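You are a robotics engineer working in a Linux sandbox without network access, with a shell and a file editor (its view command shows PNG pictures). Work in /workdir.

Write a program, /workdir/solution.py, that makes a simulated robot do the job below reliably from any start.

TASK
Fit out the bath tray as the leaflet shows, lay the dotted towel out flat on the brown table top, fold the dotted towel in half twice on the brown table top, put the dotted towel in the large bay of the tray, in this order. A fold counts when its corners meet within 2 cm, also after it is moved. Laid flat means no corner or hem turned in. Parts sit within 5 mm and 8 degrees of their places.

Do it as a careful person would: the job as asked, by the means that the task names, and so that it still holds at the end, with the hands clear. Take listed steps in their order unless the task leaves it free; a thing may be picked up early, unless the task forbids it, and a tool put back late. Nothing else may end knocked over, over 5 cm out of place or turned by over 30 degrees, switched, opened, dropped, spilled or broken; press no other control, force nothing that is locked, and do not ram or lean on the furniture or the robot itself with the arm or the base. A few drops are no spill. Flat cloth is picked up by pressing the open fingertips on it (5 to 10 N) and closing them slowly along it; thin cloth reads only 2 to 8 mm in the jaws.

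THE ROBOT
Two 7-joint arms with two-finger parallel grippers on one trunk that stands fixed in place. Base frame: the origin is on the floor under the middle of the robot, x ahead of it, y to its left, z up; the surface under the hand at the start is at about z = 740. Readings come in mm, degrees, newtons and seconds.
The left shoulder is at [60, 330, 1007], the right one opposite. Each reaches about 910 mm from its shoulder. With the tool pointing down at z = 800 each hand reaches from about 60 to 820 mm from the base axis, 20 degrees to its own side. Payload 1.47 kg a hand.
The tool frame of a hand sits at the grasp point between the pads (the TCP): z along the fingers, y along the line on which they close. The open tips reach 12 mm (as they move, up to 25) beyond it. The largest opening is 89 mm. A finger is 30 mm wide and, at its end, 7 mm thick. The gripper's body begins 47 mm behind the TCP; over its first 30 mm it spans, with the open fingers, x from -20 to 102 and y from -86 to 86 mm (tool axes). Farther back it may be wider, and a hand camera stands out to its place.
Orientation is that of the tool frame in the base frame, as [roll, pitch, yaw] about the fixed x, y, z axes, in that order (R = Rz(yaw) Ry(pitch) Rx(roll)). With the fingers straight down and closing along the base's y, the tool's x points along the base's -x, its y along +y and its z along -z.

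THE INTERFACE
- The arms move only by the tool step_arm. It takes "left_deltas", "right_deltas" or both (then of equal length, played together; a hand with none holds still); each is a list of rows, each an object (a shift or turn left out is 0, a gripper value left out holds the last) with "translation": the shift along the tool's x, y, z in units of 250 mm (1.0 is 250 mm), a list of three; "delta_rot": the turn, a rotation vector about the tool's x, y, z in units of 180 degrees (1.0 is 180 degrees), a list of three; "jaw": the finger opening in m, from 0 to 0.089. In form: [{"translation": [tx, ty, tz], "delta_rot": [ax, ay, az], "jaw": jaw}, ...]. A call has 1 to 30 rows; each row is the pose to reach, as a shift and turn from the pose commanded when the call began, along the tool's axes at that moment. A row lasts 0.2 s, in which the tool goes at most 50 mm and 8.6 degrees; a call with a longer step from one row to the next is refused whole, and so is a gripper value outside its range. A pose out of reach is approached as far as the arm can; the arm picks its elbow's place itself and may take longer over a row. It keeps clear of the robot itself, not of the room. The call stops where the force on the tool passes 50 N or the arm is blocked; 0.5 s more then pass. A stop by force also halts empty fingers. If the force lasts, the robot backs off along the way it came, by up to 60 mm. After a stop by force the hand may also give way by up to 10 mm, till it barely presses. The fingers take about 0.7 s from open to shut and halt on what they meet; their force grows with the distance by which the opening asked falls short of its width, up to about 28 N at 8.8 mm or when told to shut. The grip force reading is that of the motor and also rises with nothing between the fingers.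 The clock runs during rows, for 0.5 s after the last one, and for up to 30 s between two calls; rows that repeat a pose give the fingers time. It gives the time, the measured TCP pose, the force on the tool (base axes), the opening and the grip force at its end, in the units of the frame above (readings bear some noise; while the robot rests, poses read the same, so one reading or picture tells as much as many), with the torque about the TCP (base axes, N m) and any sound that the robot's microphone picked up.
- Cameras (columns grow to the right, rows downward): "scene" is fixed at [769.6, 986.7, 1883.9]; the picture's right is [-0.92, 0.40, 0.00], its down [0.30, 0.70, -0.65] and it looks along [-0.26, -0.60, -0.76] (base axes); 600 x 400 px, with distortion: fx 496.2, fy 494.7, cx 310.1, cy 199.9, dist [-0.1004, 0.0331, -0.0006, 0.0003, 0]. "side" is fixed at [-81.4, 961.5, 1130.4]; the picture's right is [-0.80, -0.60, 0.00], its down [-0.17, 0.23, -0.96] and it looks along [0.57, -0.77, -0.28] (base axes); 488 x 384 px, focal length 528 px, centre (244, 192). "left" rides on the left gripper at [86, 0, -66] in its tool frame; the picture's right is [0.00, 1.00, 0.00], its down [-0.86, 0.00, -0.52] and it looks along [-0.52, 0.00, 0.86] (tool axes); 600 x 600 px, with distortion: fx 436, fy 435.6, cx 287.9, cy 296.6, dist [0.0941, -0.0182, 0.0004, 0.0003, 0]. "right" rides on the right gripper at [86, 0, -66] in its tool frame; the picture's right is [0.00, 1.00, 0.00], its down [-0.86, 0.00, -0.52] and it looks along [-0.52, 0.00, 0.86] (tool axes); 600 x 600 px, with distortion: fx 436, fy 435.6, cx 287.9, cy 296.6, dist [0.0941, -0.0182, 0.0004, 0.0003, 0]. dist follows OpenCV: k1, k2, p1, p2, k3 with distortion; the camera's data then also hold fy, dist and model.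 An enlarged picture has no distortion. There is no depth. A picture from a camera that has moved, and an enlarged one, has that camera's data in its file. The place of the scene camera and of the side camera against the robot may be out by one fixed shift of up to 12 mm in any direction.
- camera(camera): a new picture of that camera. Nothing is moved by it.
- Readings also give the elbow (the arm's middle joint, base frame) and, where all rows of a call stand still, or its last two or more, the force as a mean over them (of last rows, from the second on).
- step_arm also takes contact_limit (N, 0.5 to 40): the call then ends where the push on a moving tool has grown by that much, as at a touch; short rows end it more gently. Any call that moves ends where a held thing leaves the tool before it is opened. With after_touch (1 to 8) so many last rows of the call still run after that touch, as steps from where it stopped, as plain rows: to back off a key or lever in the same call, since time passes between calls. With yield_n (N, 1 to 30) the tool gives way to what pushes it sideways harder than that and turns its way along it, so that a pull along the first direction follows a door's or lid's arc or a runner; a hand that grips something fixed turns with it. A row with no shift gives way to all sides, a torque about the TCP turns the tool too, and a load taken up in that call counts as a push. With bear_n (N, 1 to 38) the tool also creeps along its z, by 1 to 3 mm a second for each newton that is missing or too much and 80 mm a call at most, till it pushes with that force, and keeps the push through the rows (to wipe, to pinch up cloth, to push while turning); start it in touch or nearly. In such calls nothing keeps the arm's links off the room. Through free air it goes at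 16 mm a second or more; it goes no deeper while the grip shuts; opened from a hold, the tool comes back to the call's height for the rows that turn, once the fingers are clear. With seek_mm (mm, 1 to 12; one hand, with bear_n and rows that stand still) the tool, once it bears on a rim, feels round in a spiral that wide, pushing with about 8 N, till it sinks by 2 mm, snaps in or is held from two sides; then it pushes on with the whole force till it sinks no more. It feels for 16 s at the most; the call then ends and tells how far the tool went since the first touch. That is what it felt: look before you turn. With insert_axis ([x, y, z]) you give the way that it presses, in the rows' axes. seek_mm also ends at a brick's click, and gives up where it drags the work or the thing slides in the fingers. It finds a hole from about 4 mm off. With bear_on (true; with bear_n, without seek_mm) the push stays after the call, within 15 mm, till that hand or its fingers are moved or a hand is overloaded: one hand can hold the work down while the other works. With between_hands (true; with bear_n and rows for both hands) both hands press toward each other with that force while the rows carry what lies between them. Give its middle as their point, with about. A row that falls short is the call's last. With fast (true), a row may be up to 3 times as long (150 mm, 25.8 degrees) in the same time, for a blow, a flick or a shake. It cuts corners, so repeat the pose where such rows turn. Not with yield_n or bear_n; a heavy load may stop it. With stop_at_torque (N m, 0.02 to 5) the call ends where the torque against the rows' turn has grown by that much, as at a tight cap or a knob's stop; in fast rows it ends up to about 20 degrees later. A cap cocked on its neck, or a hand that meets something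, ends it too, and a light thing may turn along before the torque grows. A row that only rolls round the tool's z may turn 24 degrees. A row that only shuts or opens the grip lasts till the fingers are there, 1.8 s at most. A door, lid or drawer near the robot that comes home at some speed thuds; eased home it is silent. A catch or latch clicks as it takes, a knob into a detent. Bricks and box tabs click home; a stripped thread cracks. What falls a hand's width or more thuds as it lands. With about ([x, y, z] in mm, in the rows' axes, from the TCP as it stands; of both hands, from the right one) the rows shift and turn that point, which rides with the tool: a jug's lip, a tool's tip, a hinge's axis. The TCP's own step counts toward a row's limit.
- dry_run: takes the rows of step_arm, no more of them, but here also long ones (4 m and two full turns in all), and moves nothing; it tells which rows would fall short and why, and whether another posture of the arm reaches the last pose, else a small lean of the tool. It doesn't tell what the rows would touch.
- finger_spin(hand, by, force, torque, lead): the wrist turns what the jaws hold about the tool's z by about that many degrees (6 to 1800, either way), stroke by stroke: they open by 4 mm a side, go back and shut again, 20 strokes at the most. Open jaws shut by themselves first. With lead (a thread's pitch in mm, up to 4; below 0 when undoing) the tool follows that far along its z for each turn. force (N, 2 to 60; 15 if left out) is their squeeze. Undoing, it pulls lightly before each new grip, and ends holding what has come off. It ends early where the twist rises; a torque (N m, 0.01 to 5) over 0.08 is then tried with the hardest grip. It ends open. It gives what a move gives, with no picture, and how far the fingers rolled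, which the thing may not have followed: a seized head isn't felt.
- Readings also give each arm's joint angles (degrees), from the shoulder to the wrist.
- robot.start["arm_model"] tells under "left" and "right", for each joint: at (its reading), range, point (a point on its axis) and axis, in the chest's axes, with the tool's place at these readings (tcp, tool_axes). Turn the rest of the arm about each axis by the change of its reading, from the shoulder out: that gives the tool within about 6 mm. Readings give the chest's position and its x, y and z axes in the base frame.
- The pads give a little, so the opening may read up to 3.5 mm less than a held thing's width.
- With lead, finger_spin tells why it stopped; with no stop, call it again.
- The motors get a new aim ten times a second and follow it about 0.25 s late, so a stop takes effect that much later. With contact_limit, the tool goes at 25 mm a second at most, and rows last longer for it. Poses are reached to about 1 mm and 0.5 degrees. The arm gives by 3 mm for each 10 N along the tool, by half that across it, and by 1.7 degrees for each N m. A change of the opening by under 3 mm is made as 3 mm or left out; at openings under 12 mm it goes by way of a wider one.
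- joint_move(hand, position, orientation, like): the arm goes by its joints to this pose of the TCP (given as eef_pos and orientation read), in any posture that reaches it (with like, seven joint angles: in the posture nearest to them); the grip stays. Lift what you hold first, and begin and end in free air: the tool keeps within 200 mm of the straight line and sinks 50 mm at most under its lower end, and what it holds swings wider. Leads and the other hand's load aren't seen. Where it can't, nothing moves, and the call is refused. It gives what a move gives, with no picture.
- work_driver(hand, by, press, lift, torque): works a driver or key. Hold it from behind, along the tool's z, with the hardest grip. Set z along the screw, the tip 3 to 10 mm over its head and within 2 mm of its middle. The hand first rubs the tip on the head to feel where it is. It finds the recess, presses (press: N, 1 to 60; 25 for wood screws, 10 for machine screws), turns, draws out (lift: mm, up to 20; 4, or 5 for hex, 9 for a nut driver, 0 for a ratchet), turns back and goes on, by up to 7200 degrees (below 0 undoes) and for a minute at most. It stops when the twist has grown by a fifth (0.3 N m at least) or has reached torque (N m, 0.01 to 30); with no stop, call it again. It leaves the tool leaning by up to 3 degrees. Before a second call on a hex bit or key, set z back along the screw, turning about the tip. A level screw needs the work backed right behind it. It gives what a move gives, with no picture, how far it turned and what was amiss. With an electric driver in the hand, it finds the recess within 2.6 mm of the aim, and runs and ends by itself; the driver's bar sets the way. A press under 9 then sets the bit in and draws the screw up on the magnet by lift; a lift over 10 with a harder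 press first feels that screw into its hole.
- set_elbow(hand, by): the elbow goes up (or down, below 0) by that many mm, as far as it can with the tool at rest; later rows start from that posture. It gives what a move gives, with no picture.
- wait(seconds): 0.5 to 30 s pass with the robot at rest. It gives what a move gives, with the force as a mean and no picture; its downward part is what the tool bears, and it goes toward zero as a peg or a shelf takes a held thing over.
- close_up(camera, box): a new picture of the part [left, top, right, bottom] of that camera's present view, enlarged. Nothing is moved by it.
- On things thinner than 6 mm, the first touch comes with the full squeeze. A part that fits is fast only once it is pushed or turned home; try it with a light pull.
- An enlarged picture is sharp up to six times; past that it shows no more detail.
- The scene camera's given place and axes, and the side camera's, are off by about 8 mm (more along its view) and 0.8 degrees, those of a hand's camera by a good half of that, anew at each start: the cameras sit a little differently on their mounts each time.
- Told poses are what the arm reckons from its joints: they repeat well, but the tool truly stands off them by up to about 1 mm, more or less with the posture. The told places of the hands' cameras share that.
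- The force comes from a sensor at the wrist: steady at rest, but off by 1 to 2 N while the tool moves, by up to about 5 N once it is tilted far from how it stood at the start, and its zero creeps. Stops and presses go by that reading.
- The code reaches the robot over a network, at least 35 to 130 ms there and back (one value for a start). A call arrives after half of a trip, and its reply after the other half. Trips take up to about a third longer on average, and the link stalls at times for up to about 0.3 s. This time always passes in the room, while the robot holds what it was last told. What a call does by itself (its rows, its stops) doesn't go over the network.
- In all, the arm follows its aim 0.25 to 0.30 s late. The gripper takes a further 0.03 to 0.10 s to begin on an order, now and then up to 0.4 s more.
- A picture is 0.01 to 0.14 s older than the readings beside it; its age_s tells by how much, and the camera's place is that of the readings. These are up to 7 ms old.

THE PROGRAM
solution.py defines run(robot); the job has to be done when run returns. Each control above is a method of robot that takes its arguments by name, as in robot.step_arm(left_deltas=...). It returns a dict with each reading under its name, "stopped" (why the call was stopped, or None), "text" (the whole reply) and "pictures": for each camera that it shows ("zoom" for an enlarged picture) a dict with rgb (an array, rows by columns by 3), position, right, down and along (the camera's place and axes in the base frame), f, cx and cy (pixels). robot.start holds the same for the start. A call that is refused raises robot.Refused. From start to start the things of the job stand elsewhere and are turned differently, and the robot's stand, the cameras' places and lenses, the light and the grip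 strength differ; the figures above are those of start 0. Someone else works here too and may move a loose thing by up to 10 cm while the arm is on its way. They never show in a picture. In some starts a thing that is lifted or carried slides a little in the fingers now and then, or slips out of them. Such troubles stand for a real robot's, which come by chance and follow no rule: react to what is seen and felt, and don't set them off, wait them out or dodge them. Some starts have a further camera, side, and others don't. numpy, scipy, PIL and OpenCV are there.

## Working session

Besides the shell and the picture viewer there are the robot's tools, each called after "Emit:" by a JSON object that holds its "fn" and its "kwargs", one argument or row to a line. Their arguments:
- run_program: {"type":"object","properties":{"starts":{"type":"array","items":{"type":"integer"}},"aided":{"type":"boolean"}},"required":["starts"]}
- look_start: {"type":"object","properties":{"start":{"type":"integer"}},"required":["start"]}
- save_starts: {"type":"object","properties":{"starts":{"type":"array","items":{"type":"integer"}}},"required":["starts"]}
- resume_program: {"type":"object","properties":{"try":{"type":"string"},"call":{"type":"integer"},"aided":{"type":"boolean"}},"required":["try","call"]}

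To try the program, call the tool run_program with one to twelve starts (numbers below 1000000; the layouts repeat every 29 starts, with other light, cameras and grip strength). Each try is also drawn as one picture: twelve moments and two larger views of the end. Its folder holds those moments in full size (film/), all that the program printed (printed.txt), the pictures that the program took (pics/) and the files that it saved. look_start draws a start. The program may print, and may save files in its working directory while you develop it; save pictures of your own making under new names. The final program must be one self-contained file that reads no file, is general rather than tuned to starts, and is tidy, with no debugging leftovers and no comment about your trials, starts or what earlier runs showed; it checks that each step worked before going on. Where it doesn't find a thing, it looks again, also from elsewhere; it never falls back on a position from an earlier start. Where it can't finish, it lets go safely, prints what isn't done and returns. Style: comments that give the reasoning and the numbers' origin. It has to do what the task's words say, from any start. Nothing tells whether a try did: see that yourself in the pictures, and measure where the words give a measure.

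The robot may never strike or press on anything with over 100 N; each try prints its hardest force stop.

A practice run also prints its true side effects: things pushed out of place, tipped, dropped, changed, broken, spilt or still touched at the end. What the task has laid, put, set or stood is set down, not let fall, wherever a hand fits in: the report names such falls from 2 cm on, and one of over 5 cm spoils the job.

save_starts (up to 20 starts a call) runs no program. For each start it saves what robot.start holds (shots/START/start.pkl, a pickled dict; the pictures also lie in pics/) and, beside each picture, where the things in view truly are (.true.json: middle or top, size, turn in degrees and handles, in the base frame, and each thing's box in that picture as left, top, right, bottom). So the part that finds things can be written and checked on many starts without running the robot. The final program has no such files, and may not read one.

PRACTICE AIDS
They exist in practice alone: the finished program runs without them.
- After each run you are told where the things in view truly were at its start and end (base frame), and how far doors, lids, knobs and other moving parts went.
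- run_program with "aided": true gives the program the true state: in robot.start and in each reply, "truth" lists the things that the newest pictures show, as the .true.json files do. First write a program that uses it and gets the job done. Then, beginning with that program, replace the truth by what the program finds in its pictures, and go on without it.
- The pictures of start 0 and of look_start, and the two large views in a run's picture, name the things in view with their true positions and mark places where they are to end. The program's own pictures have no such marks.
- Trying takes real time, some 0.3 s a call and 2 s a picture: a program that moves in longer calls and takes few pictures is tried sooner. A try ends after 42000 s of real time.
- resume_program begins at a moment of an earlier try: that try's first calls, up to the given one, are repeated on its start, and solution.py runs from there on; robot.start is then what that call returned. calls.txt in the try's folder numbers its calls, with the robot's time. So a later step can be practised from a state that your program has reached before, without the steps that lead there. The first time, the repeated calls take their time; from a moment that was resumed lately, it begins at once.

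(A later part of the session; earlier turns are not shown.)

```bash
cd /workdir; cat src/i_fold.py
```

```text
# ---------------------------------------------------------------------------------------------
# Spreading, folding and stowing the towel
# ---------------------------------------------------------------------------------------------

# The ways of the folds. A row tells how far the jaws are from their last place and how high, at
# what angle the side hem then leaves them, and the share of the hand's lean toward the cloth.
# Any pull rolls the crease on for good, so the last rows follow the end of a sagging chain.
#
# In the first fold the towel is hung up and draped over the table's edge, its lower half is
# drawn out flat, and the hands come back over it.
DRAPE = np.array([(-60, 60, 30, 0.5), (-87, 190, 65, 0), (-97, 335, 90, 0), (-77, 255, 90, 0),
                  (103, 165, 110, 0), (208, 145, 115, 0), (150, 122, 95, 0), (95, 103, 75, 0),
                  (48, 75, 55, 0.3), (17, 38, 30, 0.7), (2, 9, 0, 1)])
# In the second, the strip is first turned square again; lifting its end then draws the other in.
ARC = np.array([(-182, 18, 10, 0.9), (-182, 140, 45, 0), (-182, 265, 80, 0), (-172, 175, 90, 0),
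                (-132, 148, 100, 0.3), (-70, 108, 115, 0), (-24, 48, 135, 0), (-9, 25, 160, -0.7),
                (-1, 9, 180, -1)])
INSET = 20              # from the table's edge to the hems that a fold lays down
TRAIL_ANGLES = (90, 100, 130, 165, 180)
HANDS = ('right', 'left')       # in the order of a frame's corners
INWARDS = toward([45, -45, 135, 225])

# Where the hands take a corner for the folds. Leaning along its own forearm would flip the right
# wrist over, and leaning straight back would bring the left one up against its shoulder.
NEAR_GRIPS = Tip(20 * LEFTWARD, AHEAD), Tip(-10 * LEFTWARD, INWARDS[1])
SIDE_GRIP = Tip(3 * AHEAD, LEFTWARD)


def trail(end, forward, drop, drag):
    """Points for the fingertips that lay down cloth which hangs `drop` below them.

    Its lower end lands while the hand is already moving on, so it trails and is not tucked under.
    """
    marks = ((drop + drag + 25, drop + 35), (0.8 * drop + 0.9 * drag, 0.8 * drop),
             (0.42 * drop + 0.6 * drag, 0.38 * drop), (30 + 0.2 * drag, 27), (0, 7))
    return [at_height(end - back * forward, TABLE + height) for back, height in marks]


def corner_way(hand, heading, points, edges, pitches=0):
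    """Poses through these points, from this heading on, with the tool's x along the edges.

    The fingers point as far down as they then can, but for their pitch toward the tool's y.
    """
    way = []
    for point, edge, (cos, sin) in zip(points, edges, toward(np.zeros(len(points)) + pitches)):
        down = unit(edge * edge[2] - UP)
        along = cos * down + sin * np.cross(down, edge)
        pose = pose_from(point, np.array([edge, np.cross(along, edge), along]).T, heading)
        heading = pose[3]
        way.append(tip_pose(hand, point, heading, pose[4:]))
    return way


def pad_edges(across, forward, angles, tilt=0.7):
    """How the pads' lower edge has to run for a held corner to stay smooth: at 45 to both hems.

    One hem goes `across` to the other hand; the other leaves at these angles from `forward`,
    downward at 90 and backward at 180. A shorter `forward` or a lesser tilt spares the wrist.
    """
    return unit([[*across - cos * forward, tilt * sin] for cos, sin in toward(angles)])


def held_way(grasp, across, forward, points, angles, leans):
    """Poses that carry a corner or the middle of a hem, leaning toward the cloth as it lay."""
    slant = abs(grasp.tip.inward @ across) > 0.5
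    edges = pad_edges(across, slant * forward, angles, slant * 0.7)
    edges *= np.sign(tool_axes(grasp.pose)[:2, 0] @ across)
    return corner_way(grasp.hand, grasp.pose[3], points, edges, -grasp.facing * leans)


def crease_pinch(corner):
    """At the strip's right end, just short of its crease, which stands up as a loop."""
    return Pinch('left', Tip(corner + (SHORT / 2 - 22) * AHEAD, LEFTWARD), 1, 2)


def by_hands(frame, wanted):
    """These corners of the frame, the near and then the far ones, each by the hand on its side."""
    for pair in sorted({k // 2 for k in wanted}):
        yield {HANDS[k % 2]: frame[k] for k in wanted if k // 2 == pair}


class Folder(ClothHands):
    """Each step looks first, does one thing, and gives the step that is to follow.

    The towel is laid out beside the tray with its long hems across. Both folds bring corners
    together at the table's near edge, where the hands can take them by their faces.
    """

    def __init__(self, cell):
        super().__init__(cell)
        self.shunned = []       # places where pinching has led nowhere
        self.kept = []          # pinches that were kept from one laying down to the next
        self.touch_ups = []     # what has been tried since the towel was last laid or folded
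        self.retry = None       # the step to go on with after a trouble
        self.refolds = 4        # how often a fold may still be undone for being askew
        self.corner = self.find_room()

    def tray_side(self):
        return self.cell.things[TRAY].skin[:, 1].max()

    def find_room(self):
        """Where the flat towel's far right corner had best be, for the hands to do both folds."""
        edge, points = self.cell.table_edge, self.cell.obstacles()
        tree = cKDTree(points[points[:, 2] < TABLE + 30, :2])

        def ease(y):
            right, left = map(Tip, grid([edge + INSET], (y, y + LONG)), INWARDS)
            grasps = [('right', right, NEAR_GRIPS[0], -1), ('left', left, NEAR_GRIPS[1], -1),
                      ('right', right, SIDE_GRIP, -1, 2)]
            strain = crease_pinch(np.array([edge - 30, y])).strain
            return sum(self.grasp_for(*each).lean for each in grasps) - 3 * strain - y / 15

        def room(corner):
            towel = corner + grid(np.linspace(-SHORT, 0, 30), np.linspace(0, LONG, 30))
            return min(corner[0] - SHORT - edge, tree.query(towel)[0].min() / 2 - 10, INSET + 5)

        # It may come to lie 20 farther right than meant; the table ends 800 left of the tray.
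        ys = self.tray_side() + np.arange(60, 360, 20)
        y = ys[1 + np.argmax(np.convolve([ease(y) for y in ys], (1, 1), 'valid'))]
        return max(grid(edge + SHORT + np.arange(0, 40, 3), [y]), key=room)

    # Spreading ---------------------------------------------------------------------------------

    def promise(self, pinch):
        tried = sum(norm(place - pinch.tip.place) < 55 for place in self.shunned)
        return pinch.tip.score - 0.4 * tried

    def merit(self, pair):
        """How much two pinches promise: most do two true corners with a long hem between them."""
        left, right = (self.cell.pose(pinch.hand) if pinch.hand in self.holds else pinch.pose
                       for pinch in pair)
        line = (left - right)[:2]
        swing = wrap(angle_of(line) - 90)
        if norm(line) < 170 or abs(swing) > 120:
            return -np.inf
        merit = min(norm(line), 300) / 600 - abs(swing) / 900 - 0.8 * (norm(line) > LONG + 10)
        for pinch in pair:
            if pinch.hand not in self.holds:
                tip, to_other = pinch.tip, -SIDE[pinch.hand] * unit(line)
                merit += self.promise(pinch)
                if tip.hems is not None:
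                    merit += (tip.hems @ to_other > 0.85) @ [0.5, -0.3]
                # Turning to the hang should not wind the cloth round.
                twist = wrap(angle_of(tip.inward) - angle_of(to_other))
                merit -= abs(pinch.pose[3] - 180 * SIDE[pinch.hand] - swing - twist) / 600
        return merit

    def choose(self, tips):
        """Pinches for the empty hands; a single one if no two hands can take it at once."""
        options = {}
        for hand in SIDE:
            pinches = (Pinch(hand, tip, facing) for tip in tips for facing in (1, -1))
            options[hand] = ([self.holds[hand]] if hand in self.holds
                             else list(filter(self.can_pinch, pinches)))
        best = max(itertools.product(*options.values()), key=self.merit, default=None)
        if best and self.merit(best) > -1:
            # The near one first: it can then lean out from under the other's forearm.
            return sorted((pinch for pinch in best if pinch.hand not in self.holds),
                          key=lambda pinch: pinch.pose[0])
        singles = options['left'] + options['right']
        if self.holds or not singles:
            raise Trouble('the towel offers no place to take it by')
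        return [max(singles, key=self.promise)]

    def stretch(self):
        """Hang the towel between the hands and part them till it is taut; gives the span."""
        cell = self.cell
        poses = {hand: cell.pose(hand) for hand in SIDE}
        left, right = (fingertips(pose) for pose in poses.values())
        apart, swing = norm((left - right)[:2]), wrap(angle_of(left - right) - 90)
        span = min(apart - 10, 330)
        start, top = (left + right) / 2, at_height(self.corner + [-260, LONG / 2], TABLE + 330)
        ways = {hand: [] for hand in SIDE}
        for share, rise in ((0, 0.25), (0.25, 0.65), (0.5, 0.9), (0.75, 1), (1, 1)):
            middle = start + (top - start) * [share, share, rise]
            half = toward(90 + (1 - share) * swing) * (apart + rise * (span - apart)) / 2
            for hand, pose in poses.items():
                heading = pose[3] + share * (180 * SIDE[hand] - pose[3])
                ways[hand].append(tip_pose(hand, middle + [*SIDE[hand] * half, 0], heading))
        self.carry(kept_apart(ways), 45)
        cell.glide({hand: shifted(way[-1], [0, SIDE[hand] * (440 - span) / 2, 0])
                    for hand, way in ways.items()}, step=5, contact_limit=2.5)
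        return norm(fingertips(cell.pose('left')) - fingertips(cell.pose('right')))

    def lay(self, span, drop, drag, facings=None):
        """Go from the hang down and ahead to where the far hem is to lie."""
        def ways(hand, shift):
            side = SIDE[hand]
            end = self.corner + shift + [-0.7 * BITE, 0.7 * BITE + span * (side > 0)]
            # Dragging draws the near hem out; the hands keep 180 from the robot's middle.
            points = trail(end, AHEAD, drop, min(drag, end[0] - drop - 205))
            for swing, lean in itertools.product((1, 0.6), (0, 12, 24)):    # away from the leaflet
                edges = np.eye(3)[[0] * len(points)]
                if facings:
                    edges = facings[hand] * pad_edges(-side * LEFTWARD, swing * AHEAD, TRAIL_ANGLES)
                way = corner_way(hand, 180 * side, points, edges)
                way[2:] = [tip_pose(hand, point, pose[3], pose[4:] + lean * AHEAD)
                           for point, pose in zip(points[2:], way[2:])]
                if self.is_clear(hand, way, 14):
                    yield way

        shifts = ([0, 0], [-8, 10], [10, -10], [-16, 25], [30, 0], [-30, 45], [-45, 70])
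        plans = ({hand: next(ways(hand, shift), None) for hand in SIDE} for shift in shifts)
        self.carry(self.first_clear(plan for plan in plans if all(plan.values())), 35)

    def lay_open(self, span):
        """Lay it by a diagonal or a short hem, so that its other two corners lie open.

        By a diagonal, the half that hung toward the robot ends on top. The hand whose long hem
        runs along that half keeps its hold, and the other is to take that hem's far end.
        """
        keeper, drop = 'right', LONG - 25
        if span > LONG - 50:
            keeper, drop = min(HANDS, key=lambda hand: self.holds[hand].long_side), 245
        self.lay(span - 10, drop, min(self.corner[0] - self.cell.table_edge - drop - 50, 30))
        pinch, freed = self.holds[keeper], [OTHER[keeper]]
        if pinch.tip.hems is None and span < 430 or self.kept.count(pinch) == 2:
            freed.append(keeper)
        self.kept.append(pinch)
        self.shunned = [self.cell.place(freed[0])[:2]]
        for hand in freed:
            self.let_go(hand, SIDE[hand] * LEFTWARD)

    def draw_out(self, hand):
        """Lift the towel with one hand, and lay it down at its full length along the table."""
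        cell = self.cell
        if self.holds.pop(OTHER[hand], None):
            cell.grip(OPEN, OTHER[hand])
        cell.park(OTHER[hand])
        pose, outward = cell.pose(hand), SIDE[hand] * LEFTWARD
        roll = np.clip(wrist_roll(hand, pose), -150, 150)

        def with_roll(point):
            heading = angle_of(point - shoulder(hand)) + SIDE[hand] * (180 + roll)
            return tip_pose(hand, point, heading)

        end = np.array([self.corner[0] - 190, self.tray_side() + 330]) + 235 * outward
        ways = self.first_clear({hand: list(map(with_roll, trail(end, outward, 390, drag)))}
                                for drag in (20, -50, -110))
        cell.travel(hand, with_roll(at_height(fingertips(pose), TABLE + 430)))
        self.carry(ways, 45)
        self.centre = end - 210 * outward
        self.let_go(hand, outward)

    def put_down(self):
        """Leave the towel to the hand that more surely has a corner."""
        self.draw_out(max(self.holds, key=lambda hand: self.holds[hand].tip.score))

    def spread(self, corners=()):
        """Take the towel by two points, or by these near corners, and lay it down anew."""
        tips = [Tip(corner.bite(max(corner.missing - 3, 0)), corner.inward) for corner in corners]
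        grasps = self.near_grasps(tips) if tips else ()
        if grasps and all(grasp.lean for grasp in grasps):
            self.take_by_faces(tips, grasps)
        else:
            pinches = self.choose(tips or self.overview().tips())
            self.shunned += [pinch.tip.place for pinch in pinches]
            self.take(*pinches)
        return self.shake_out()

    def shake_out(self):
        """Hang up what the hands have, and lay it down; their span tells which points it is."""
        cell = self.cell
        self.shunned, self.touch_ups = [], []
        self.centre = self.corner + [-SHORT / 2, LONG / 2]
        facings = {hand: pinch.long_side or np.sign(
            cell.axes(hand)[:, 0] @ (cell.place(OTHER[hand]) - cell.place(hand)))
            for hand, pinch in self.holds.items()}
        span = self.stretch() if len(self.holds) == 2 else 0
        # Between the jaws a short hem spans about 270, a long one 360 and a diagonal 440.
        if 320 < span < 400:
            self.lay(span - 1, SHORT - 0.7 * BITE, 100, facings)
            # If it does not lie flat now, one of these two was no true corner.
            self.shunned = [cell.place(hand)[:2] for hand in SIDE] * 3
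            for hand, side in SIDE.items():
                self.let_go(hand, unit(AHEAD + side * LEFTWARD))
            return self.smooth
        if span > 235:
            self.lay_open(span)
        else:
            self.put_down()
        return self.spread

    def smooth(self):
        """See to the corners and pull out wrinkles; fold the towel once it lies flat."""
< truncated lines 288-295 >
...       done += turned_in
            for corners in by_hands(frame, turned_in):
                self.iron(corners, depth=np.clip(40 + 2 * max(
                    corner.missing for corner in corners.values()), 55, 95))
        elif turned_in or slacks[:2].max() > 18 or cloth.area < 0.95 * LONG * SHORT:
            # What strokes don't bring out is tucked under; taken by its near hem, it turns over.
            return self.spread(frame[:2])
        elif slacks[2:].max() > 10 and done.count('tug') < 3:
            done.append('tug')
            right, left = frame[:2] if slacks[2] > slacks[3] else frame[2:]
            # 10 mm past taut and back, so that the cloth does not snap back.
            pulls = np.outer(slacks[2:].max() + [10, 3], unit(left.place - right.place)) / 2
            self.slide({'right': right, 'left': left}, {'right': -pulls, 'left': pulls})
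        else:
            return self.fold(frame[:2])
        return self.smooth

    # Folding -----------------------------------------------------------------------------------

    def unrolled(self, frame, depth):
        """An overhanging hem droops and so seems short; the far side tells where it ends."""
        for near, far in zip(frame[:2], frame[2:]):
            if near.place[0] < self.cell.table_edge - 8:
                near.place[0] = min(near.place[0], far.place[0] - depth + 3)
                near.missing -= 6
        return frame

    def may_refold(self):
        self.refolds -= 1
        return self.refolds >= 0

    def is_askew(self, cloth, corner, excess, limit):
        """Tells if the layers' corners seem more than `limit` apart, while there are tries left.

        A short top layer shows as such; a long one adds half of its excess to the folded towel.
        """
        gap = max(norm(cloth.top_corner(corner) - corner.place) + 3, corner.missing + 4, 2 * excess)
        return gap > limit and corner.place[0] > self.cell.table_edge and self.may_refold()

    def near_grasps(self, corners):
        """For the flat towel's near corners; sliding them out also squares them with the edge."""
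        right, left = (corner.place for corner in corners)
        middle, grasps = max((right + left)[1] / 2, self.corner[1] + LONG / 2 - 20), []
        for hand, corner, inward, grip in zip(HANDS, corners, INWARDS, NEAR_GRIPS):
            place = np.array([corner.place[0], middle + SIDE[hand] * norm(left - right) / 2])
            scoop = self.grasp_for(hand, Tip(place, inward), grip, -1)
            near = scoop.lean and norm(scoop.corner.place - corner.place) < 130
            grasps.append(scoop if near else self.fitting(hand, corner, -1, 1))
        return grasps

    def clear_way(self, hand, ways):
        return self.first_clear({hand: way} for way in ways)[hand]

    def stray(self, hand, mate):
        """Look how far from its expected place the corner below this hand has come to lie."""
        return np.array([*Cloth(self.cell.look(hand), mate.place, 130).stray(mate), 0])

    def fold(self, corners):
        """Take the near corners, turn the far half under, and lay them on that half's corners."""
        places = grid([self.cell.table_edge + INSET], self.corner[1] + np.array([1, LONG - 1]))
        mates = dict(zip(HANDS, map(Tip, places, INWARDS)))
        ahead, height, angles, shares = DRAPE.T

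        def ways(grasp):
            # The rows are for jaws 16 from the hem; a deeper bite shrinks them about the crease.
            x, y = mates[grasp.hand].place + [SHORT / 2, grasp.jaws[1]]
            scale = (SHORT / 2 - grasp.jaws[0]) / (SHORT / 2 - 16)
            x = x + scale * (ahead + 16 - SHORT / 2)
            # The hands keep 185 from the robot's middle, and if need be lean off the leaflet.
            points = np.c_[np.maximum(x, 185), y + 0 * x, TABLE + LAYER + scale * height]
            for away, lean in itertools.product((0, 15, 30), (45, 30, 15, 0)):
                leans = np.maximum(lean * shares, away * (ahead > 100))
                yield held_way(grasp, -SIDE[grasp.hand] * LEFTWARD, AHEAD, points,
                               np.minimum(angles, 115 - away), leans)

        self.take_by_faces(corners, self.near_grasps(corners))
        way = {hand: self.clear_way(hand, ways(self.holds[hand])) for hand in HANDS}
        self.carry({hand: poses[:-3] for hand, poses in way.items()})
        self.centre = places.mean(0) + SHORT / 4 * AHEAD
        strays = {hand: self.stray(hand, mate) for hand, mate in mates.items()}
        self.carry({hand: [shifted(pose, strays[hand]) for pose in poses[-3:]]
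                    for hand, poses in way.items()}, 20)
        self.retry = self.fold_again
        self.withdraw({hand: -grasp.tip.inward for hand, grasp in self.holds.items()})
        return self.fold_again

    def fold_again(self):
        """Fold the strip's right end over: its corners in one hand, its crease in the other."""
        cell, top = self.cell, TABLE + 2 * LAYER
        cloth = self.overview(440, top)
        frame = self.unrolled(cloth.frame(), SHORT / 2)
        if misfit(frame, SHORT / 2, LONG) > 30 or any(
                self.is_askew(cloth, corner, side - SHORT / 2, 17)
                for corner, side in zip(frame[:2], sides(frame))):
            return self.unfold
        corner = Tip(frame[0].place, INWARDS[0])
        grasp = self.grasp_for('right', corner, SIDE_GRIP, -1, 2)
        self.take_by_faces([corner], [grasp], top)
        if cell.opening('right') < 1.95 and self.may_refold():      # a layer was missed
            return self.shake_out()
        self.take(crease_pinch(self.holds['right'].tip.place - SIDE_GRIP.place))
        right, left = (self.holds[hand] for hand in HANDS)
        # The other end is drawn in as far as the tray allows, for the right hand has to get there.
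        mate = Tip(np.array([cell.table_edge + INSET + 20, max(85, self.tray_side() + 235)]),
                   INWARDS[1])
        aside, height, angles, shares = ARC.T
        points = mate.place + SIDE_GRIP.place + np.outer(aside - right.jaws[1], LEFTWARD)
        points[:2, 1] += np.array([1, 0.5]) * (right.tip.bite(right.bite)[1] - 8 - points[0, 1])
        points = at_height(points, top + height)
        # The pinch has gathered some 8 mm of the hem between the hands, and holds it farther in.
        beside = points + np.c_[left.tip.place[0] - right.tip.place[0] - 8 + 0 * aside,
                                (left.jaws - right.jaws)[1] * toward(angles) * [1, -1]]
        rights = self.clear_way('right', (held_way(
            right, AHEAD, LEFTWARD, points, angles, lean * shares) for lean in (45, 35, 25, 15, 0)))
        leans = np.interp(angles, (90, 135), (0, -30))
        lefts = held_way(left, AHEAD, LEFTWARD, beside, angles, leans)
        # Leaning, the right wrist would meet the left forearm; so it waits till the left is done.
        ways = self.first_clear([{'right': [*rights[:-2], shifted(rights[-3], [8, 0, 0])],
                                  'left': [*lefts[:-2], lefts[-1]]}])
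        self.carry({hand: way[:-3] for hand, way in ways.items()})
        self.centre = mate.place + [SHORT / 4, -LONG / 4]
        stray = self.stray('right', mate)
        self.carry({hand: [shifted(pose, stray) for pose in way[-3:]]
                    for hand, way in ways.items()}, 20)
        self.retry = self.stow
        self.withdraw({'left': LEFTWARD})
        cell.park('left')
        self.carry({'right': [shifted(pose, stray) for pose in rights[-2:]]}, 20)
        self.withdraw({'right': LEFTWARD})
        cell.park('right')
        end = mate.place + stray[:2] + (SHORT / 2 - 30) * AHEAD
        self.iron({'left': Tip(end, -LEFTWARD)}, top + 2 * LAYER, left.bite + 28)
        return self.stow

    def unfold(self):
        """A pinch with both fingers on the cloth takes the top layer alone; the rest falls open.

        A strip is so taken by both ends of its upper hem, which may lay it flat at once.
        """
        cloth = self.overview(440)
        frame = cloth.frame()
        if misfit(frame, SHORT / 2, LONG) < 30:
            self.take(*self.choose([Tip(cloth.top_corner(corner) + 16 * corner.inward,
                                        corner.inward, free=0) for corner in frame[:2]]))
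            return self.shake_out()
        frame.sort(key=lambda corner: norm(cloth.top_corner(corner) - corner.place))
        pinches = [Pinch('right', Tip(corner.bite(depth), corner.inward, free=0), facing, 2)
                   for depth in (30, 60) for corner in frame for facing in (-1, 1)]
        self.take(next(filter(self.can_pinch, pinches), pinches[0]))
        return self.shake_out()

    # Stowing -----------------------------------------------------------------------------------

    def swivel(self, middle, goal, angle, top):
        """Press the open fingertips on the folded towel and turn it from this angle to along x."""
        cell = self.cell
        cell.park('left')
        start, end = (np.array([*place, top + tip_length(70), heading, 0, 0])
                      for place, heading in ((middle, angle - 90), (goal, -90)))
        cell.travel('right', shifted(start, 70 * UP), 70)
        press = (self.touch('right', start, 70, 25) - start)[:3] - 2.5 * UP
        start, end = shifted(start, press), shifted(end, press)
        moved = shifted(start, (end - start)[:3])
        self.first_clear([{'right': [start, moved, end]}], 70)
        cell.move({'right': [start, start, moved, end, end, shifted(end, 20 * UP)]}, step=9)
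        cell.move({'right': shifted(end, 100 * UP)})
        self.centre = goal

    def stow(self):
        """Turn the second fold's crease to the table's edge, take it there, and lay it in the bay.

        Held by the middle of that stiff edge the towel hangs flat, and as it is trailed in over
        the tray's near wall, its corners come last and cannot be tucked under. The hand turns
        right round on the way: with the same side up, the bends in taking and laying cancel out,
        while they would otherwise stagger the layers by 4 mm each.
        """
        cell, top = self.cell, TABLE + 4 * LAYER
        cloth = self.overview(340, top)
        frame = cloth.frame()
        crosswise = misfit(frame, SHORT / 2, LONG / 2) < 30
        if (self.is_askew(cloth, frame[1], sides(frame)[2] - LONG / 2, 19) if crosswise
                else misfit(self.unrolled(frame, LONG / 2), LONG / 2, SHORT / 2) > 30):
            return self.unfold
        places = np.array([corner.place for corner in frame])
        angle = angle_of(((-1, 1, -1, 1) if crosswise else (-1, -1, 1, 1)) @ places)
        if abs(angle) > 10:
            goal = np.maximum(places.mean(0), (cell.table_edge + 125, self.tray_side() + 155))
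            self.swivel(places.mean(0), goal, angle, top)
            return self.stow
        corner = Tip(np.array([places[:2, 0].min(), places[1, 1]]), INWARDS[1])
        crease = Tip((places[0] - places[1]) * LEFTWARD / 2, toward(angle))
        cell.view_tray()
        grasp, tray = self.grasp_for('right', corner, crease, -1, 2), cell.things[TRAY]
        floor = tray.world(BAY_FLOOR)
        lift = [tip_pose('right', at_height(grasp.tip.bite(ahead), TABLE + height), grasp.pose[3],
                         share * grasp.lean * crease.inward)
                for ahead, height, share in ((55, 60, 0.5), (100, 150, 0), (150, 305, 0))]

        def way_in(lean):
            """A pause for it to hang still, then down outside of the wall and round its rim.

            A sharp bend at the jaws would stay, so a hand that cannot lean lets go higher up.
            """
            marks = (*[(-170, 300, 0)] * 6, (-170, 200, 0), (-85, 170, 0), (-10, 115, 0.3),
                     (40, 68, 0.7), (99 - grasp.jaws[0], 46 - 0.6 * lean, 1))
            way = [tip_pose('right', floor + tray.axes @ [ahead, 0, height], wrap(tray.yaw) - 270,
                            -share * lean * tray.axes[:2, 0]) for ahead, height, share in marks]
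            return {'right': [*way, backed_off(way[-1], 70)]}

        way = self.first_clear(map(way_in, (35, 25, 15, 0)), 26)['right']
        self.take_by_faces([corner], [grasp], top)
        self.carry({'right': lift + way[:-1]})
        self.centre, self.retry, self.touch_ups, self.holds = floor[:2], self.inspect, [], {}
        cell.grip(26, 'right')
        cell.move({'right': way[-1]}, step=12)
        return self.inspect

    def inspect(self):
        """The folded towel has to lie whole within the bay."""
        tray = self.cell.things[TRAY]
        floor = tray.world(BAY_FLOOR)
        top = floor[2] + 4 * LAYER
        cloth = self.overview(400, top)
        frame = cloth.frame()
        if (misfit(frame, LONG / 2, SHORT / 2) > 30
                or self.is_askew(cloth, frame[0], sides(frame)[0] - LONG / 2 - 3, 23)):
            return self.unfold
        beyond = abs(tray.local(at_height(cloth.outline, top)) - BAY_FLOOR)[:, :2] - BAY_SIZE / 2
        if beyond.max() < 4:
            return None
        self.slide({'right': Tip(self.centre - 34 * AHEAD, AHEAD)},
                   {'right': [floor[:2] - self.centre]}, top)
        return self.inspect

    def recover(self):
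        """Let go of what lies on the table, lay down what still hangs, and draw back."""
        cell = self.cell
        self.holds = {hand: pinch for hand, pinch in self.holds.items() if self.has_cloth(hand)}
        with contextlib.suppress(*TROUBLES):
            for hand in SIDE:
                if cell.place(hand)[2] < TABLE + 80:
                    self.holds.pop(hand, None)
                    cell.grip(max(cell.opening(hand), 30), hand)
                    back = backed_off(cell.pose(hand), 50)
                    cell.glide({hand: [back, lifted_to(back, TABLE + 150)]})
            if self.holds:
                self.put_down()
            for hand in SIDE:
                cell.park(hand)
        if not self.holds:
            with contextlib.suppress(Trouble):
                cell.straighten()

    def run(self):
        """Go from step to step; if one keeps leading nowhere, shake the towel out and begin anew.

        Tells if the towel is stowed. One pass takes some 15 steps, so there is room for five.
        """
        step, repeats = self.spread, 0
        self.recover()
        for _ in range(75):
            self.retry = step
            try:
                following = step()
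            except TROUBLES as trouble:
                print(f'Trying again: {trouble}.')
                following, repeats = self.retry, repeats + 3
                self.recover()
            if following is None:
                return True
            repeats = repeats + (step != self.smooth) if following == step else 0
            if repeats >= 10:
                following, repeats = self.spread if step == self.unfold else self.unfold, 0
            step = following
        self.recover()
        return False
```

```bash
cd /workdir; cat src/h_towel.py
```

```text
# ---------------------------------------------------------------------------------------------
# Handling cloth
# ---------------------------------------------------------------------------------------------

LAYER = 1.9             # the cloth's thickness, as the fingertips feel it
BITE = 36.0             # how far in from a corner the inner finger comes down
SKEWS = (0, 10, -10, 20, -20)
AHEAD, LEFTWARD = np.eye(2)
SHUTTING = np.r_[np.linspace(OPEN, 0, 14), 0, 0]    # openings, one a row, that shut the jaws slowly

# Ways to get a finger under cloth: the hand's lean, by how much a hem overhangs the table, and
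# how deep the finger goes. The lesser ones are for a table close to the robot.
SCOOPS = ((45, 38, 41), (35, 30, 30), (25, 23, 20))


def fingertips(pose):
    """The middle of the shut fingers' ends (30 by 14), at the height of their lowest edge."""
    axes = tool_axes(pose)
    return pose[:3] + axes[:, 2] * tip_length(0) - UP * (abs(axes[2, :2]) @ [15, 7])


def tip_pose(hand, point, heading, lean=(0, 0), kept=np.zeros(2)):
    """The pose with the shut fingertips at this point, turned and leant as the arm needs it.

    Its lean in the direction `kept` is not lessened for that.
    """
    pose = off_the_stops(hand, np.array([*point, heading, *lean], float))
    outward = unit(pose[:2] - shoulder(hand)[:2])
    for _ in range(40):
        pose[:3] += point - fingertips(pose)
        spare = spare_reach(hand, pose)
        if 7 < spare < 500:
            break
        change = outward * np.sign(100 - spare)
        pose[4:] += unit(change - min(change @ kept, 0) * kept)
    return pose


def pad_end(pose, opening, side):
    """The lower edge of the pad that stands to this side."""
    axes = tool_axes(pose)
    return pose[:3] + axes @ [0, np.sign(axes[:2, 1] @ side) * opening / 2, tip_length(opening)]


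def with_pad_at(point, attitude, opening, side):
    """The pose with this heading and lean that has that edge at the point."""
    pose = np.array([*point, *attitude], float)
    return shifted(pose, point - pad_end(pose, opening, side))


def arms_meet(poses, margin=0):
    """Seen from above, a wrist has to stay 130 from the other forearm, and the hands 8 apart."""
    wrists = {hand: (pose[:3] - 247 * tool_axes(pose)[:, 2])[:2] for hand, pose in poses.items()}
    arms = min(norm(np.linspace(wrists[hand], shoulder(hand)[:2]) - wrists[OTHER[hand]]).min()
               for hand in SIDE)
    hands = clearance(poses['left'], 30, np.vstack(hand_parts(poses['right'], 30)), floor=False)
    return min(arms - 130, hands - 8) < margin


def lean_apart(poses, hands):
    """Lean these hands to their own sides, about their fingertips, till the arms are clear."""
    poses = dict(poses)
    for hand in list(hands) * 14:
        pose = poses[hand]
        if -SIDE[hand] * pose[5] > 34 or not arms_meet(poses):
            break
        poses[hand] = tip_pose(hand, fingertips(pose), pose[3], pose[4:] - [0, 3 * SIDE[hand]])
    return poses


def kept_apart(ways):
    """The same ways, with the hands leaning apart wherever two come close."""
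    if len(ways) == 1:
        return ways
    stages = [lean_apart(zip(ways, poses), SIDE) for poses in zip(*ways.values())]
    return {hand: [stage[hand] for stage in stages] for hand in ways}


class Pinch:
    """A hand's way to take cloth, with the jaws closing along the tip's inward way.

    The inner finger comes down `bite` in from the edge and stays, while the outer one sweeps
    the edge up to it. `facing` is the side to which the hand's camera looks.
    """

    lean = 0

    def __init__(self, hand, tip, facing, layers=1):
        self.hand, self.tip, self.facing, self.layers = hand, tip, facing, layers
        self.bite = BITE + 8 * (layers - 1)     # the outer layers have farther to go round
        self.opening, self.jaws = self.bite + 10, self.bite * tip.inward
        shut, wide = at_height([tip.bite(self.bite), tip.bite(self.bite / 2 - 5)], TABLE)
        heading = in_range(hand, [*wide, angle_of(tip.inward) + 90 * facing, 0, 0])[3]
        self.hover = tip_pose(hand, wide + 140 * UP, heading)
        self.inward, lean = toward(self.hover[3] - 90 * facing), 0
        for point, opening in ((shut, 0), (wide, self.opening)):
            straddle = self.straddle(layers * LAYER - 1, opening)
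            lean = tip_pose(hand, point, heading, lean + straddle, self.inward)[4:] - straddle
        self.pose = tip_pose(hand, wide, heading, lean, self.inward)
        self.strain = norm(self.pose[4:])
        # Lifting straight up would drag the towel along.
        self.lifted = tip_pose(hand, shut + [*12 * self.inward, 24], heading)
        # On which side of the jaws, along the tool's x, a true corner's long hem comes out.
        self.long_side = 0 if tip.hems is None else -np.sign(toward(self.pose[3]) @ tip.hems[0])

    def straddle(self, step, opening):
        """The lean that has the outer finger on the table and the inner one a step higher."""
        return np.degrees(step / (max(opening, 0.3 * self.opening) + 7)) * self.inward


class Scoop:
    """A hand's way to take cloth by its faces, where it hangs over the table's edge.

    The hand leans inward. Its lower finger goes down past the hem, in under it and up, and
    stays there while the upper one shuts. Unlike a pinch, this puts no lasting bend in the cloth
    and cannot miss a layer. The grip is a tip on a hem, with its place given from the corner.
    """

    long_side = 0

    def __init__(self, hand, corner, grip, facing, layers, edge, lean, depth):
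        self.hand, self.corner, self.facing, self.lean = hand, corner, facing, lean
        self.rest = grip, facing, layers, edge, lean, depth
        self.tip, inward = grip.moved(corner.place), grip.inward
        tip, sideways = self.tip, grip.is_sideways
        # The pad, 30 wide, keeps 5 from the table. Its face must not push the hem away, and a
        # side hem droops by 17 across it.
        room = min(edge - 5 - 15 * abs(inward[1]) - tip.place[0], 6 + 8 * layers)
        under = min(np.inf if sideways else room / inward[0],
                    (depth - 17 * sideways) * np.tan(np.radians(lean)) - 3)
        self.bite = under + 3.5
        # Where the jaws leave the cloth, from the corner; shutting on a hem draws it in a little.
        self.jaws = grip.bite(self.bite + 4 * layers * (abs(inward).max() > 0.9))
        heading = in_range(hand, [*tip.place, TABLE, angle_of(inward) + 90 * facing, 0, 0])[3]
        marks = [(-8, 70, OPEN), (-8, -0.4 * depth, OPEN), (under, -depth, OPEN), (under, 0, OPEN)]
        marks += [(self.bite, 5, opening) for opening in (OPEN, *SHUTTING[:-1])]
        poses = [with_pad_at(at_height(tip.bite(along), TABLE + height), [heading, *lean * inward],
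                             opening, -inward) for along, height, opening in marks]
        self.way, self.shutting, self.pose = poses[:5], poses[4:], poses[-1]
        # From there a side hem is neither behind a finger nor out of the picture.
        self.hover = shifted(poses[0], sideways * np.array([55, -45, 0]))

    def at(self, corner):
        return Scoop(self.hand, corner, *self.rest)


class ClothHands:
    """Looks at the towel, takes it, carries it and lets go of it."""

    def __init__(self, cell):
        self.cell = cell
        self.centre = None      # about where the towel is
        self.holds = {}         # by hand: the pinch with which it has the towel

    # Looking -----------------------------------------------------------------------------------

    def find(self):
        cell = self.cell
        for lookouts in (LOOKOUTS, MORE_LOOKOUTS):
            if len(cell.heap) == 0:
                cell.note_heap([view for hand in SIDE for view in cell.scan(hand, lookouts)])
        if len(cell.heap) == 0:
            raise Trouble('the towel was not found')
        self.centre, cell.heap = np.median(cell.heap, 0)[:2], np.empty((0, 3))

    def overview(self, height=520, top=TABLE + LAYER):
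        """See the whole towel from above, with a hand that holds nothing."""
        cell = self.cell
        if self.centre is None:
            self.find()
        far_right = self.centre[1] < max(-180, cell.things[TRAY].centre[1] + 143)
        hand = 'right' if 'left' in self.holds or far_right and not self.holds else 'left'
        if OTHER[hand] not in self.holds:
            cell.park(OTHER[hand])
        for _ in range(3):
            # Aimed short of the middle, as the fingers fill the picture's lowest third.
            point = at_height(self.centre - 0.22 * height * AHEAD, TABLE)
            view = cell.look_at(hand, point, height, 180, 10)
            cloth = Cloth(view, self.centre, 330, top + 1, cell.hand_parts(OTHER[hand]))
            if cloth.area < 5000:
                self.centre = None
                raise Trouble('the towel is no longer where it was')
            last, self.centre = self.centre, cloth.box().mean(0)
            if self.holds or not cloth.cut.any() or norm(self.centre - last) < 15:
                break
        return cloth

    def look_closely(self, grasp):
        """Go over the place with open jaws and look again."""
        cell, hand = self.cell, grasp.hand
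        self.make_room(hand, grasp.pose, grasp.hover)
        cell.travel(hand, grasp.hover, OPEN)
        return Cloth(cell.look(hand), grasp.tip.bite(20), 110, covers=cell.hand_parts(OTHER[hand]))

    def aim(self, pinch, leeway):
        """The pinch as a close look has it; a single corner or a side hem is measured anew."""
        hand, tip, cloth = pinch.hand, pinch.tip, self.look_closely(pinch)
        if pinch.layers > 1 and tip.is_sideways:
            nearest = max(tip.place[0] - 55, self.cell.table_edge + 25)
            return self.fitting(hand, cloth.onto_side(tip, nearest), pinch.facing, 2)
        for seen in cloth.tips() if pinch.layers == 1 and tip.free else ():
            shift = norm(seen.place - tip.place)
            if shift < leeway and seen.inward @ tip.inward > 0.6:
                aimed = Pinch(hand, seen, pinch.facing)
                better = seen.hems is not None or tip.hems is None or shift > 10
                return aimed if better and self.can_pinch(aimed) else pinch
        if not cloth.is_at(tip.bite(pinch.bite)):
            raise Trouble('the towel has moved')
        return pinch

    # Taking and letting go ---------------------------------------------------------------------

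    def is_clear(self, hand, way, opening):
        points = self.cell.obstacles()
        return (all(reachable(hand, pose) for pose in way)
                and all(clearance(pose, opening, points) > 2 for pose in way[::-1]))

    def first_clear(self, plans, opening=10):
        for ways in map(kept_apart, plans):
            if all(self.is_clear(hand, way, opening) for hand, way in ways.items()):
                return ways
        raise Trouble('there is no room to lay the towel')

    def can_pinch(self, pinch, margin=0):
        """Leant by more than 10 degrees, a pad's far end stands 5 mm off the cloth."""
        opening = pinch.opening + 2 * (pinch.layers - 1 + margin)
        return (pinch.strain + margin < 10.5 and pinch.pose[0] > self.cell.table_edge
                and self.is_clear(pinch.hand, [pinch.hover, pinch.pose], opening))

    def fitting(self, hand, tip, facing, layers, margin=0):
        """The pinch at this tip, a little askew if there is no room for it otherwise."""
        tips = [Tip(tip.place, toward(angle_of(tip.inward) + skew)) for skew in SKEWS]
        pinches = [Pinch(hand, each, facing, layers) for each in tips]
        return next((pinch for pinch in pinches if self.can_pinch(pinch, margin)), pinches[0])

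    def make_room(self, hand, *way):
        """Get the other hand out of the way of these poses: it parks, or leans if it has cloth."""
        cell, other = self.cell, OTHER[hand]
        for pose in way:
            poses = {hand: pose, other: cell.pose(other)}
            if other in self.holds and arms_meet(poses):
                leant = lean_apart(poses, [other])[other]
                cell.move(self.first_clear({other: [shifted(leant, rise * UP)]}
                                           for rise in (0, 20, 40)))
            elif other not in self.holds and arms_meet(poses, 35):
                cell.park(other)

    def touch(self, hand, pose, opening, height):
        """Feel down toward a pose from that far above; gives it as it is at the first touch."""
        cell = self.cell
        cell.move({hand: shifted(pose, height * UP)}, opening=opening)
        cell.glide({hand: shifted(pose, -5 * UP)}, step=4, contact_limit=3)
        return lifted_to(pose, cell.place(hand)[2] + 0.3 * max(cell.force(hand)[2], 0))

    def close_on(self, pinch):
        """Press the open fingertips down, shut them slowly and lift what they have."""
        cell, hand, widest = self.cell, pinch.hand, pinch.opening
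        self.make_room(hand, pinch.pose, pinch.lifted)
        pose = self.touch(hand, pinch.pose, widest, 20 if pinch.tip.score > 0.6 else 45)
        anchor = pad_end(pose, widest, pinch.inward)
        gap = np.clip(pad_end(pose, widest, -pinch.inward)[2] - TABLE - 1, 0, 9) * pinch.tip.free

        def standing(opening):
            leant = pose + [0, 0, 0, 0, *pinch.straddle(gap, opening)]
            return shifted(leant, anchor - pad_end(leant, opening, pinch.inward))

        if gap > LAYER:
            anchor = pad_end(self.touch(hand, standing(widest), widest, 6), widest, pinch.inward)
        openings = np.r_[widest, np.linspace(widest, 0, int(widest / 6) + 2), 0, 0]
        # Arm and pads give 0.45 mm a newton, so 3.5 mm past the first touch press with 8 N. The
        # fingers are a row late, and a row that moved them alone would wait for them.
        path = [shifted(standing(opening), (0.4 * (row % 2) - 3.7) * UP)
                for row, opening in enumerate([widest, *openings[:-1]])]
        cell.play({hand: path}, openings)
        cell.glide({hand: pinch.lifted}, step=15)
        if self.has_cloth(hand):
            self.holds[hand] = pinch

    def has_cloth(self, hand):
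        return 0.7 < self.cell.opening(hand) < 22

    def take(self, *pinches):
        """Pinch with one hand after the other; one that misses looks and tries again."""
        if not all(map(self.can_pinch, pinches)):
            raise Trouble('the hands cannot take the towel where it lies')
        for pinch in pinches:
            for leeway in (25, 50, 50):
                if pinch.hand not in self.holds:
                    self.close_on(self.aim(pinch, leeway))
            if pinch.hand not in self.holds:
                raise Trouble(f'the {pinch.hand} hand does not get hold of the towel')

    def grasp_for(self, hand, corner, grip, facing, layers=1):
        """The best scoop that has room once the corner is slid out, else a pinch where it lies."""
        edge, points = self.cell.table_edge, np.vstack([self.cell.obstacles(), PLATE])
        for lean, overhang, depth in SCOOPS:
            # Staggered layers need a deeper bite. But from 30 on a hem may droop straight down;
            # only a crease is stiffer. A finger that comes from the side needs 25 of room.
            overhang = 28 if grip.is_sideways else min(overhang, 24)
            scoop = Scoop(hand, corner.moved([edge - overhang - corner.place[0], 0]), grip, facing,
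                          layers, edge, lean, depth)
            if scoop.bite > 9 and all(
                    reachable(hand, pose) and clearance(pose, OPEN, points, floor=False) > 2
                    for pose in (scoop.hover, *scoop.way)):
                return scoop
        return self.fitting(hand, grip.moved(corner.place), facing, layers)

    def take_by_faces(self, corners, grasps, top=TABLE + LAYER):
        """Slide these corners out to where their scoops want them and take them; pinch the rest."""
        cell, edge = self.cell, self.cell.table_edge
        presses, shifts, scoops = {}, {}, {}
        for corner, grasp in zip(corners, grasps):
            if grasp.lean:
                # The fingers press 17 from the table's edge at the least; the cloth lags by 3.
                # Slid by one end, a strip turns, and its corner goes a tenth farther than they do.
                shift = (grasp.corner.place - corner.place) * (1 - 0.1 * grasp.tip.is_sideways)
                press = edge + 17 - min(shift[0], 0), grasp.tip.bite(40)[1] - shift[1]
                presses[grasp.hand] = Tip(np.array(press), grasp.tip.inward)
                shifts[grasp.hand], scoops[grasp.hand] = [shift + 3 * unit(shift)], grasp
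        if scoops:
            if norm(list(shifts.values())).max() > 8:
                self.slide(presses, shifts, top, 0)
            for hand, scoop in scoops.items():
                scoops[hand] = scoop.at(self.look_closely(scoop).onto_side(scoop.corner, edge + 5))
            cell.move({hand: scoop.way for hand, scoop in scoops.items()}, step=14)
            cell.play({hand: each.shutting for hand, each in scoops.items()}, SHUTTING)
            self.holds.update(scoops)
            if not all(map(self.has_cloth, scoops)):
                raise Trouble('the towel was not caught at the edge of the table')
        self.take(*(grasp for grasp in grasps if not grasp.lean))

    def carry(self, ways, step=30):
        self.cell.move(ways, step=step)
        if not all(map(self.has_cloth, self.holds)):
            raise Trouble('the towel slipped out')

    def let_go(self, hand, outward):
        """Open, and lay the end that stood in the jaws over outward, as the cloth keeps a bend.

        The inner finger stays at first, then swings round the bend so as not to drag, and pats
        the end down.
        """
        cell, pose = self.cell, self.cell.pose(hand)
        root = at_height(fingertips(pose), TABLE)
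        openings = np.array([10, 20, 30, 30])
        marks = [(0, 7), *zip(openings / 2, [8] * 4), (15, 18), (29, 18), (37, 10), (39, 0)]
        points = [root + [*out * outward, rise] for out, rise in marks]
        # Close to the leaflet the hand leans away from it, and at worst leaves the swing out.
        way = self.first_clear(({hand: [tip_pose(hand, point, pose[3], (lean, 0))
                                        for point in points[:count]]}
                                for count in (9, 6) for lean in (0, 10, 20, 30)),
                               30)[hand]
        self.make_room(hand, way[0])
        if norm(pose - way[0]) > 4:
            cell.glide({hand: way[0]})
        cell.play({hand: way[1:5]}, openings)
        self.holds.pop(hand, None)
        if way[6:]:
            cell.glide({hand: way[5:]}, step=6, contact_limit=5)
        cell.move({hand: [backed_off(cell.pose(hand), 40), backed_off(way[3], 100)]})

    def withdraw(self, outwards):
        """Open, and draw these hands' outer fingers out level from under the cloth."""
        cell, anchors = self.cell, {}
        for hand, outward in outwards.items():
            anchors[hand] = pad_end(cell.pose(hand), 0, outward)
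            self.holds.pop(hand, None)

        def path(hand, marks):
            return [with_pad_at(anchors[hand] + [*out * outwards[hand], 0], cell.pose(hand)[3:],
                                opening, outwards[hand]) for opening, out in marks]

        # The poses allow for the fingers being a row late.
        marks = ((0, 0), (12, 0), (12, 0), (24, 0), (24, 0), (24, 0), (24, 0),
                 (24, 8), (34, 16), (44, 24), (44, 32), (44, 32))
        openings = [opening for opening, _ in (*marks[1:], marks[-1])]
        cell.play({hand: path(hand, marks) for hand in outwards}, openings)
        cell.glide({hand: [tip_pose(hand, anchors[hand] + [*30 * outward, rise], cell.pose(hand)[3],
                                    cell.pose(hand)[4:]) for rise in (30, 110)]
                    for hand, outward in outwards.items()}, step=25)

    # Smoothing ---------------------------------------------------------------------------------

    def iron(self, edges, top=TABLE + LAYER, depth=55):
        """Flatten what is curled or turned over at these hands' edges, whose top is that high.

        It is a pinch played backward: the inner finger holds the cloth down `depth` in, while
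        the outer one skims outward, rising a little to lift a hook over, and pats the very edge.
        """
        cell = self.cell
        ahead = np.r_[depth - 20, depth - 20, np.linspace(depth - 20, 2, int(depth / 8)), 2, 2, 2]
        openings = depth - 7 - ahead        # the finger's end is 7 thick
        heights = np.interp(ahead, (2, 11, 23, 40), (2, 5, 3.5, 3))
        heights[-2:] = -4

        def way(hand, edge, facing, tilt):
            pin = at_height(edge.bite(depth), top - 2.5)
            heading = in_range(hand, [*pin, angle_of(edge.inward) + 90 * facing, 0, 0])[3]
            upright = tip_pose(hand, at_height(edge.bite(depth / 2), top), heading,
                               tilt * toward(heading))
            poses = []
            for opening, height in zip(np.r_[openings[0], openings[:-1]], np.r_[3, heights[:-1]]):
                lean = min((height + 1) / (opening + 7), 0.14)
                pose = upright.copy()
                pose[4:] -= (np.degrees(lean) + upright[4:] @ edge.inward) * edge.inward
                lift = 7 * max(lean, 0) + 15 * abs(tool_axes(pose)[2, 0])
                poses.append(shifted(pose, pin + lift * UP - pad_end(pose, opening, edge.inward)))
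            return [shifted(poses[0], 7 * UP), *poses, shifted(poses[-1], 15 * UP)]

        ways = {}
        for skew, (hand, edge) in itertools.product(SKEWS, edges.items()):
            if hand in ways:
                continue
            edge = Tip(edge.place, toward(angle_of(edge.inward) + skew))
            options = [way(hand, edge, facing, tilt) for tilt in (0, 8, -8) for facing in (1, -1)]
            heading = cell.pose(hand)[3]
            for each in sorted(options, key=lambda way: 20 * norm(way[-1][4:])
                               + abs(way[0][3] - heading)):
                if self.is_clear(hand, [each[0], each[-2]], depth - 9):
                    ways.setdefault(hand, each)
        together = len(ways) == 2 and not arms_meet({hand: way[0] for hand, way in ways.items()})
        for group in [ways] if together else [{hand: ways[hand]} for hand in ways]:
            for hand, poses in group.items():
                self.make_room(hand, poses[0])
                cell.travel(hand, shifted(poses[0], 45 * UP), openings[0])
            cell.move({hand: poses[0] for hand, poses in group.items()}, step=25)
            cell.play(group, np.r_[openings[0], openings, openings[-1]])
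            cell.move({hand: shifted(poses[-1], 80 * UP) for hand, poses in group.items()})

    def point_at(self, hand, corner, top, depth):
        """Bring the shut fingers over the cloth inside a corner; gives the pose that is on it."""
        cell, point = self.cell, at_height(corner.bite(depth), top)
        for spin, lean in itertools.product((90, 135, 45, 0), (0, 12, 24)):
            headings = [in_range(hand, [*point, heading, 0, 0])[3]
                        for heading in angle_of(corner.inward) + spin + np.array([0, 180])]
            for heading in sorted(headings, key=lambda heading: abs(heading - cell.pose(hand)[3])):
                pose = tip_pose(hand, point, heading, -lean * corner.inward)
                if self.is_clear(hand, [pose], 25):
                    self.make_room(hand, pose, shifted(pose, 100 * UP))
                    cell.travel(hand, shifted(pose, 60 * UP), 0)
                    return pose
        raise Trouble(f'the {hand} hand cannot get at a corner')

    def slide(self, corners, shifts, top=TABLE + LAYER, depth=34):
        """Press these hands' fingertips on inside corners, and take the cloth through shifts."""
        cell, ways = self.cell, {}
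        for hand, corner in corners.items():
            pose = self.touch(hand, self.point_at(hand, corner, top - 2, depth), 0, 18)
            marks = np.repeat([(0, 0), *shifts[hand]], 2, 0)    # 2 mm past the touch are 4 N
            ways[hand] = [shifted(pose, [*shift, -2]) for shift in marks]
            ways[hand].append(shifted(ways[hand][-1], 16 * UP))
        cell.move(ways, step=9)
        cell.move({hand: shifted(way[-1], 75 * UP) for hand, way in ways.items()})
```

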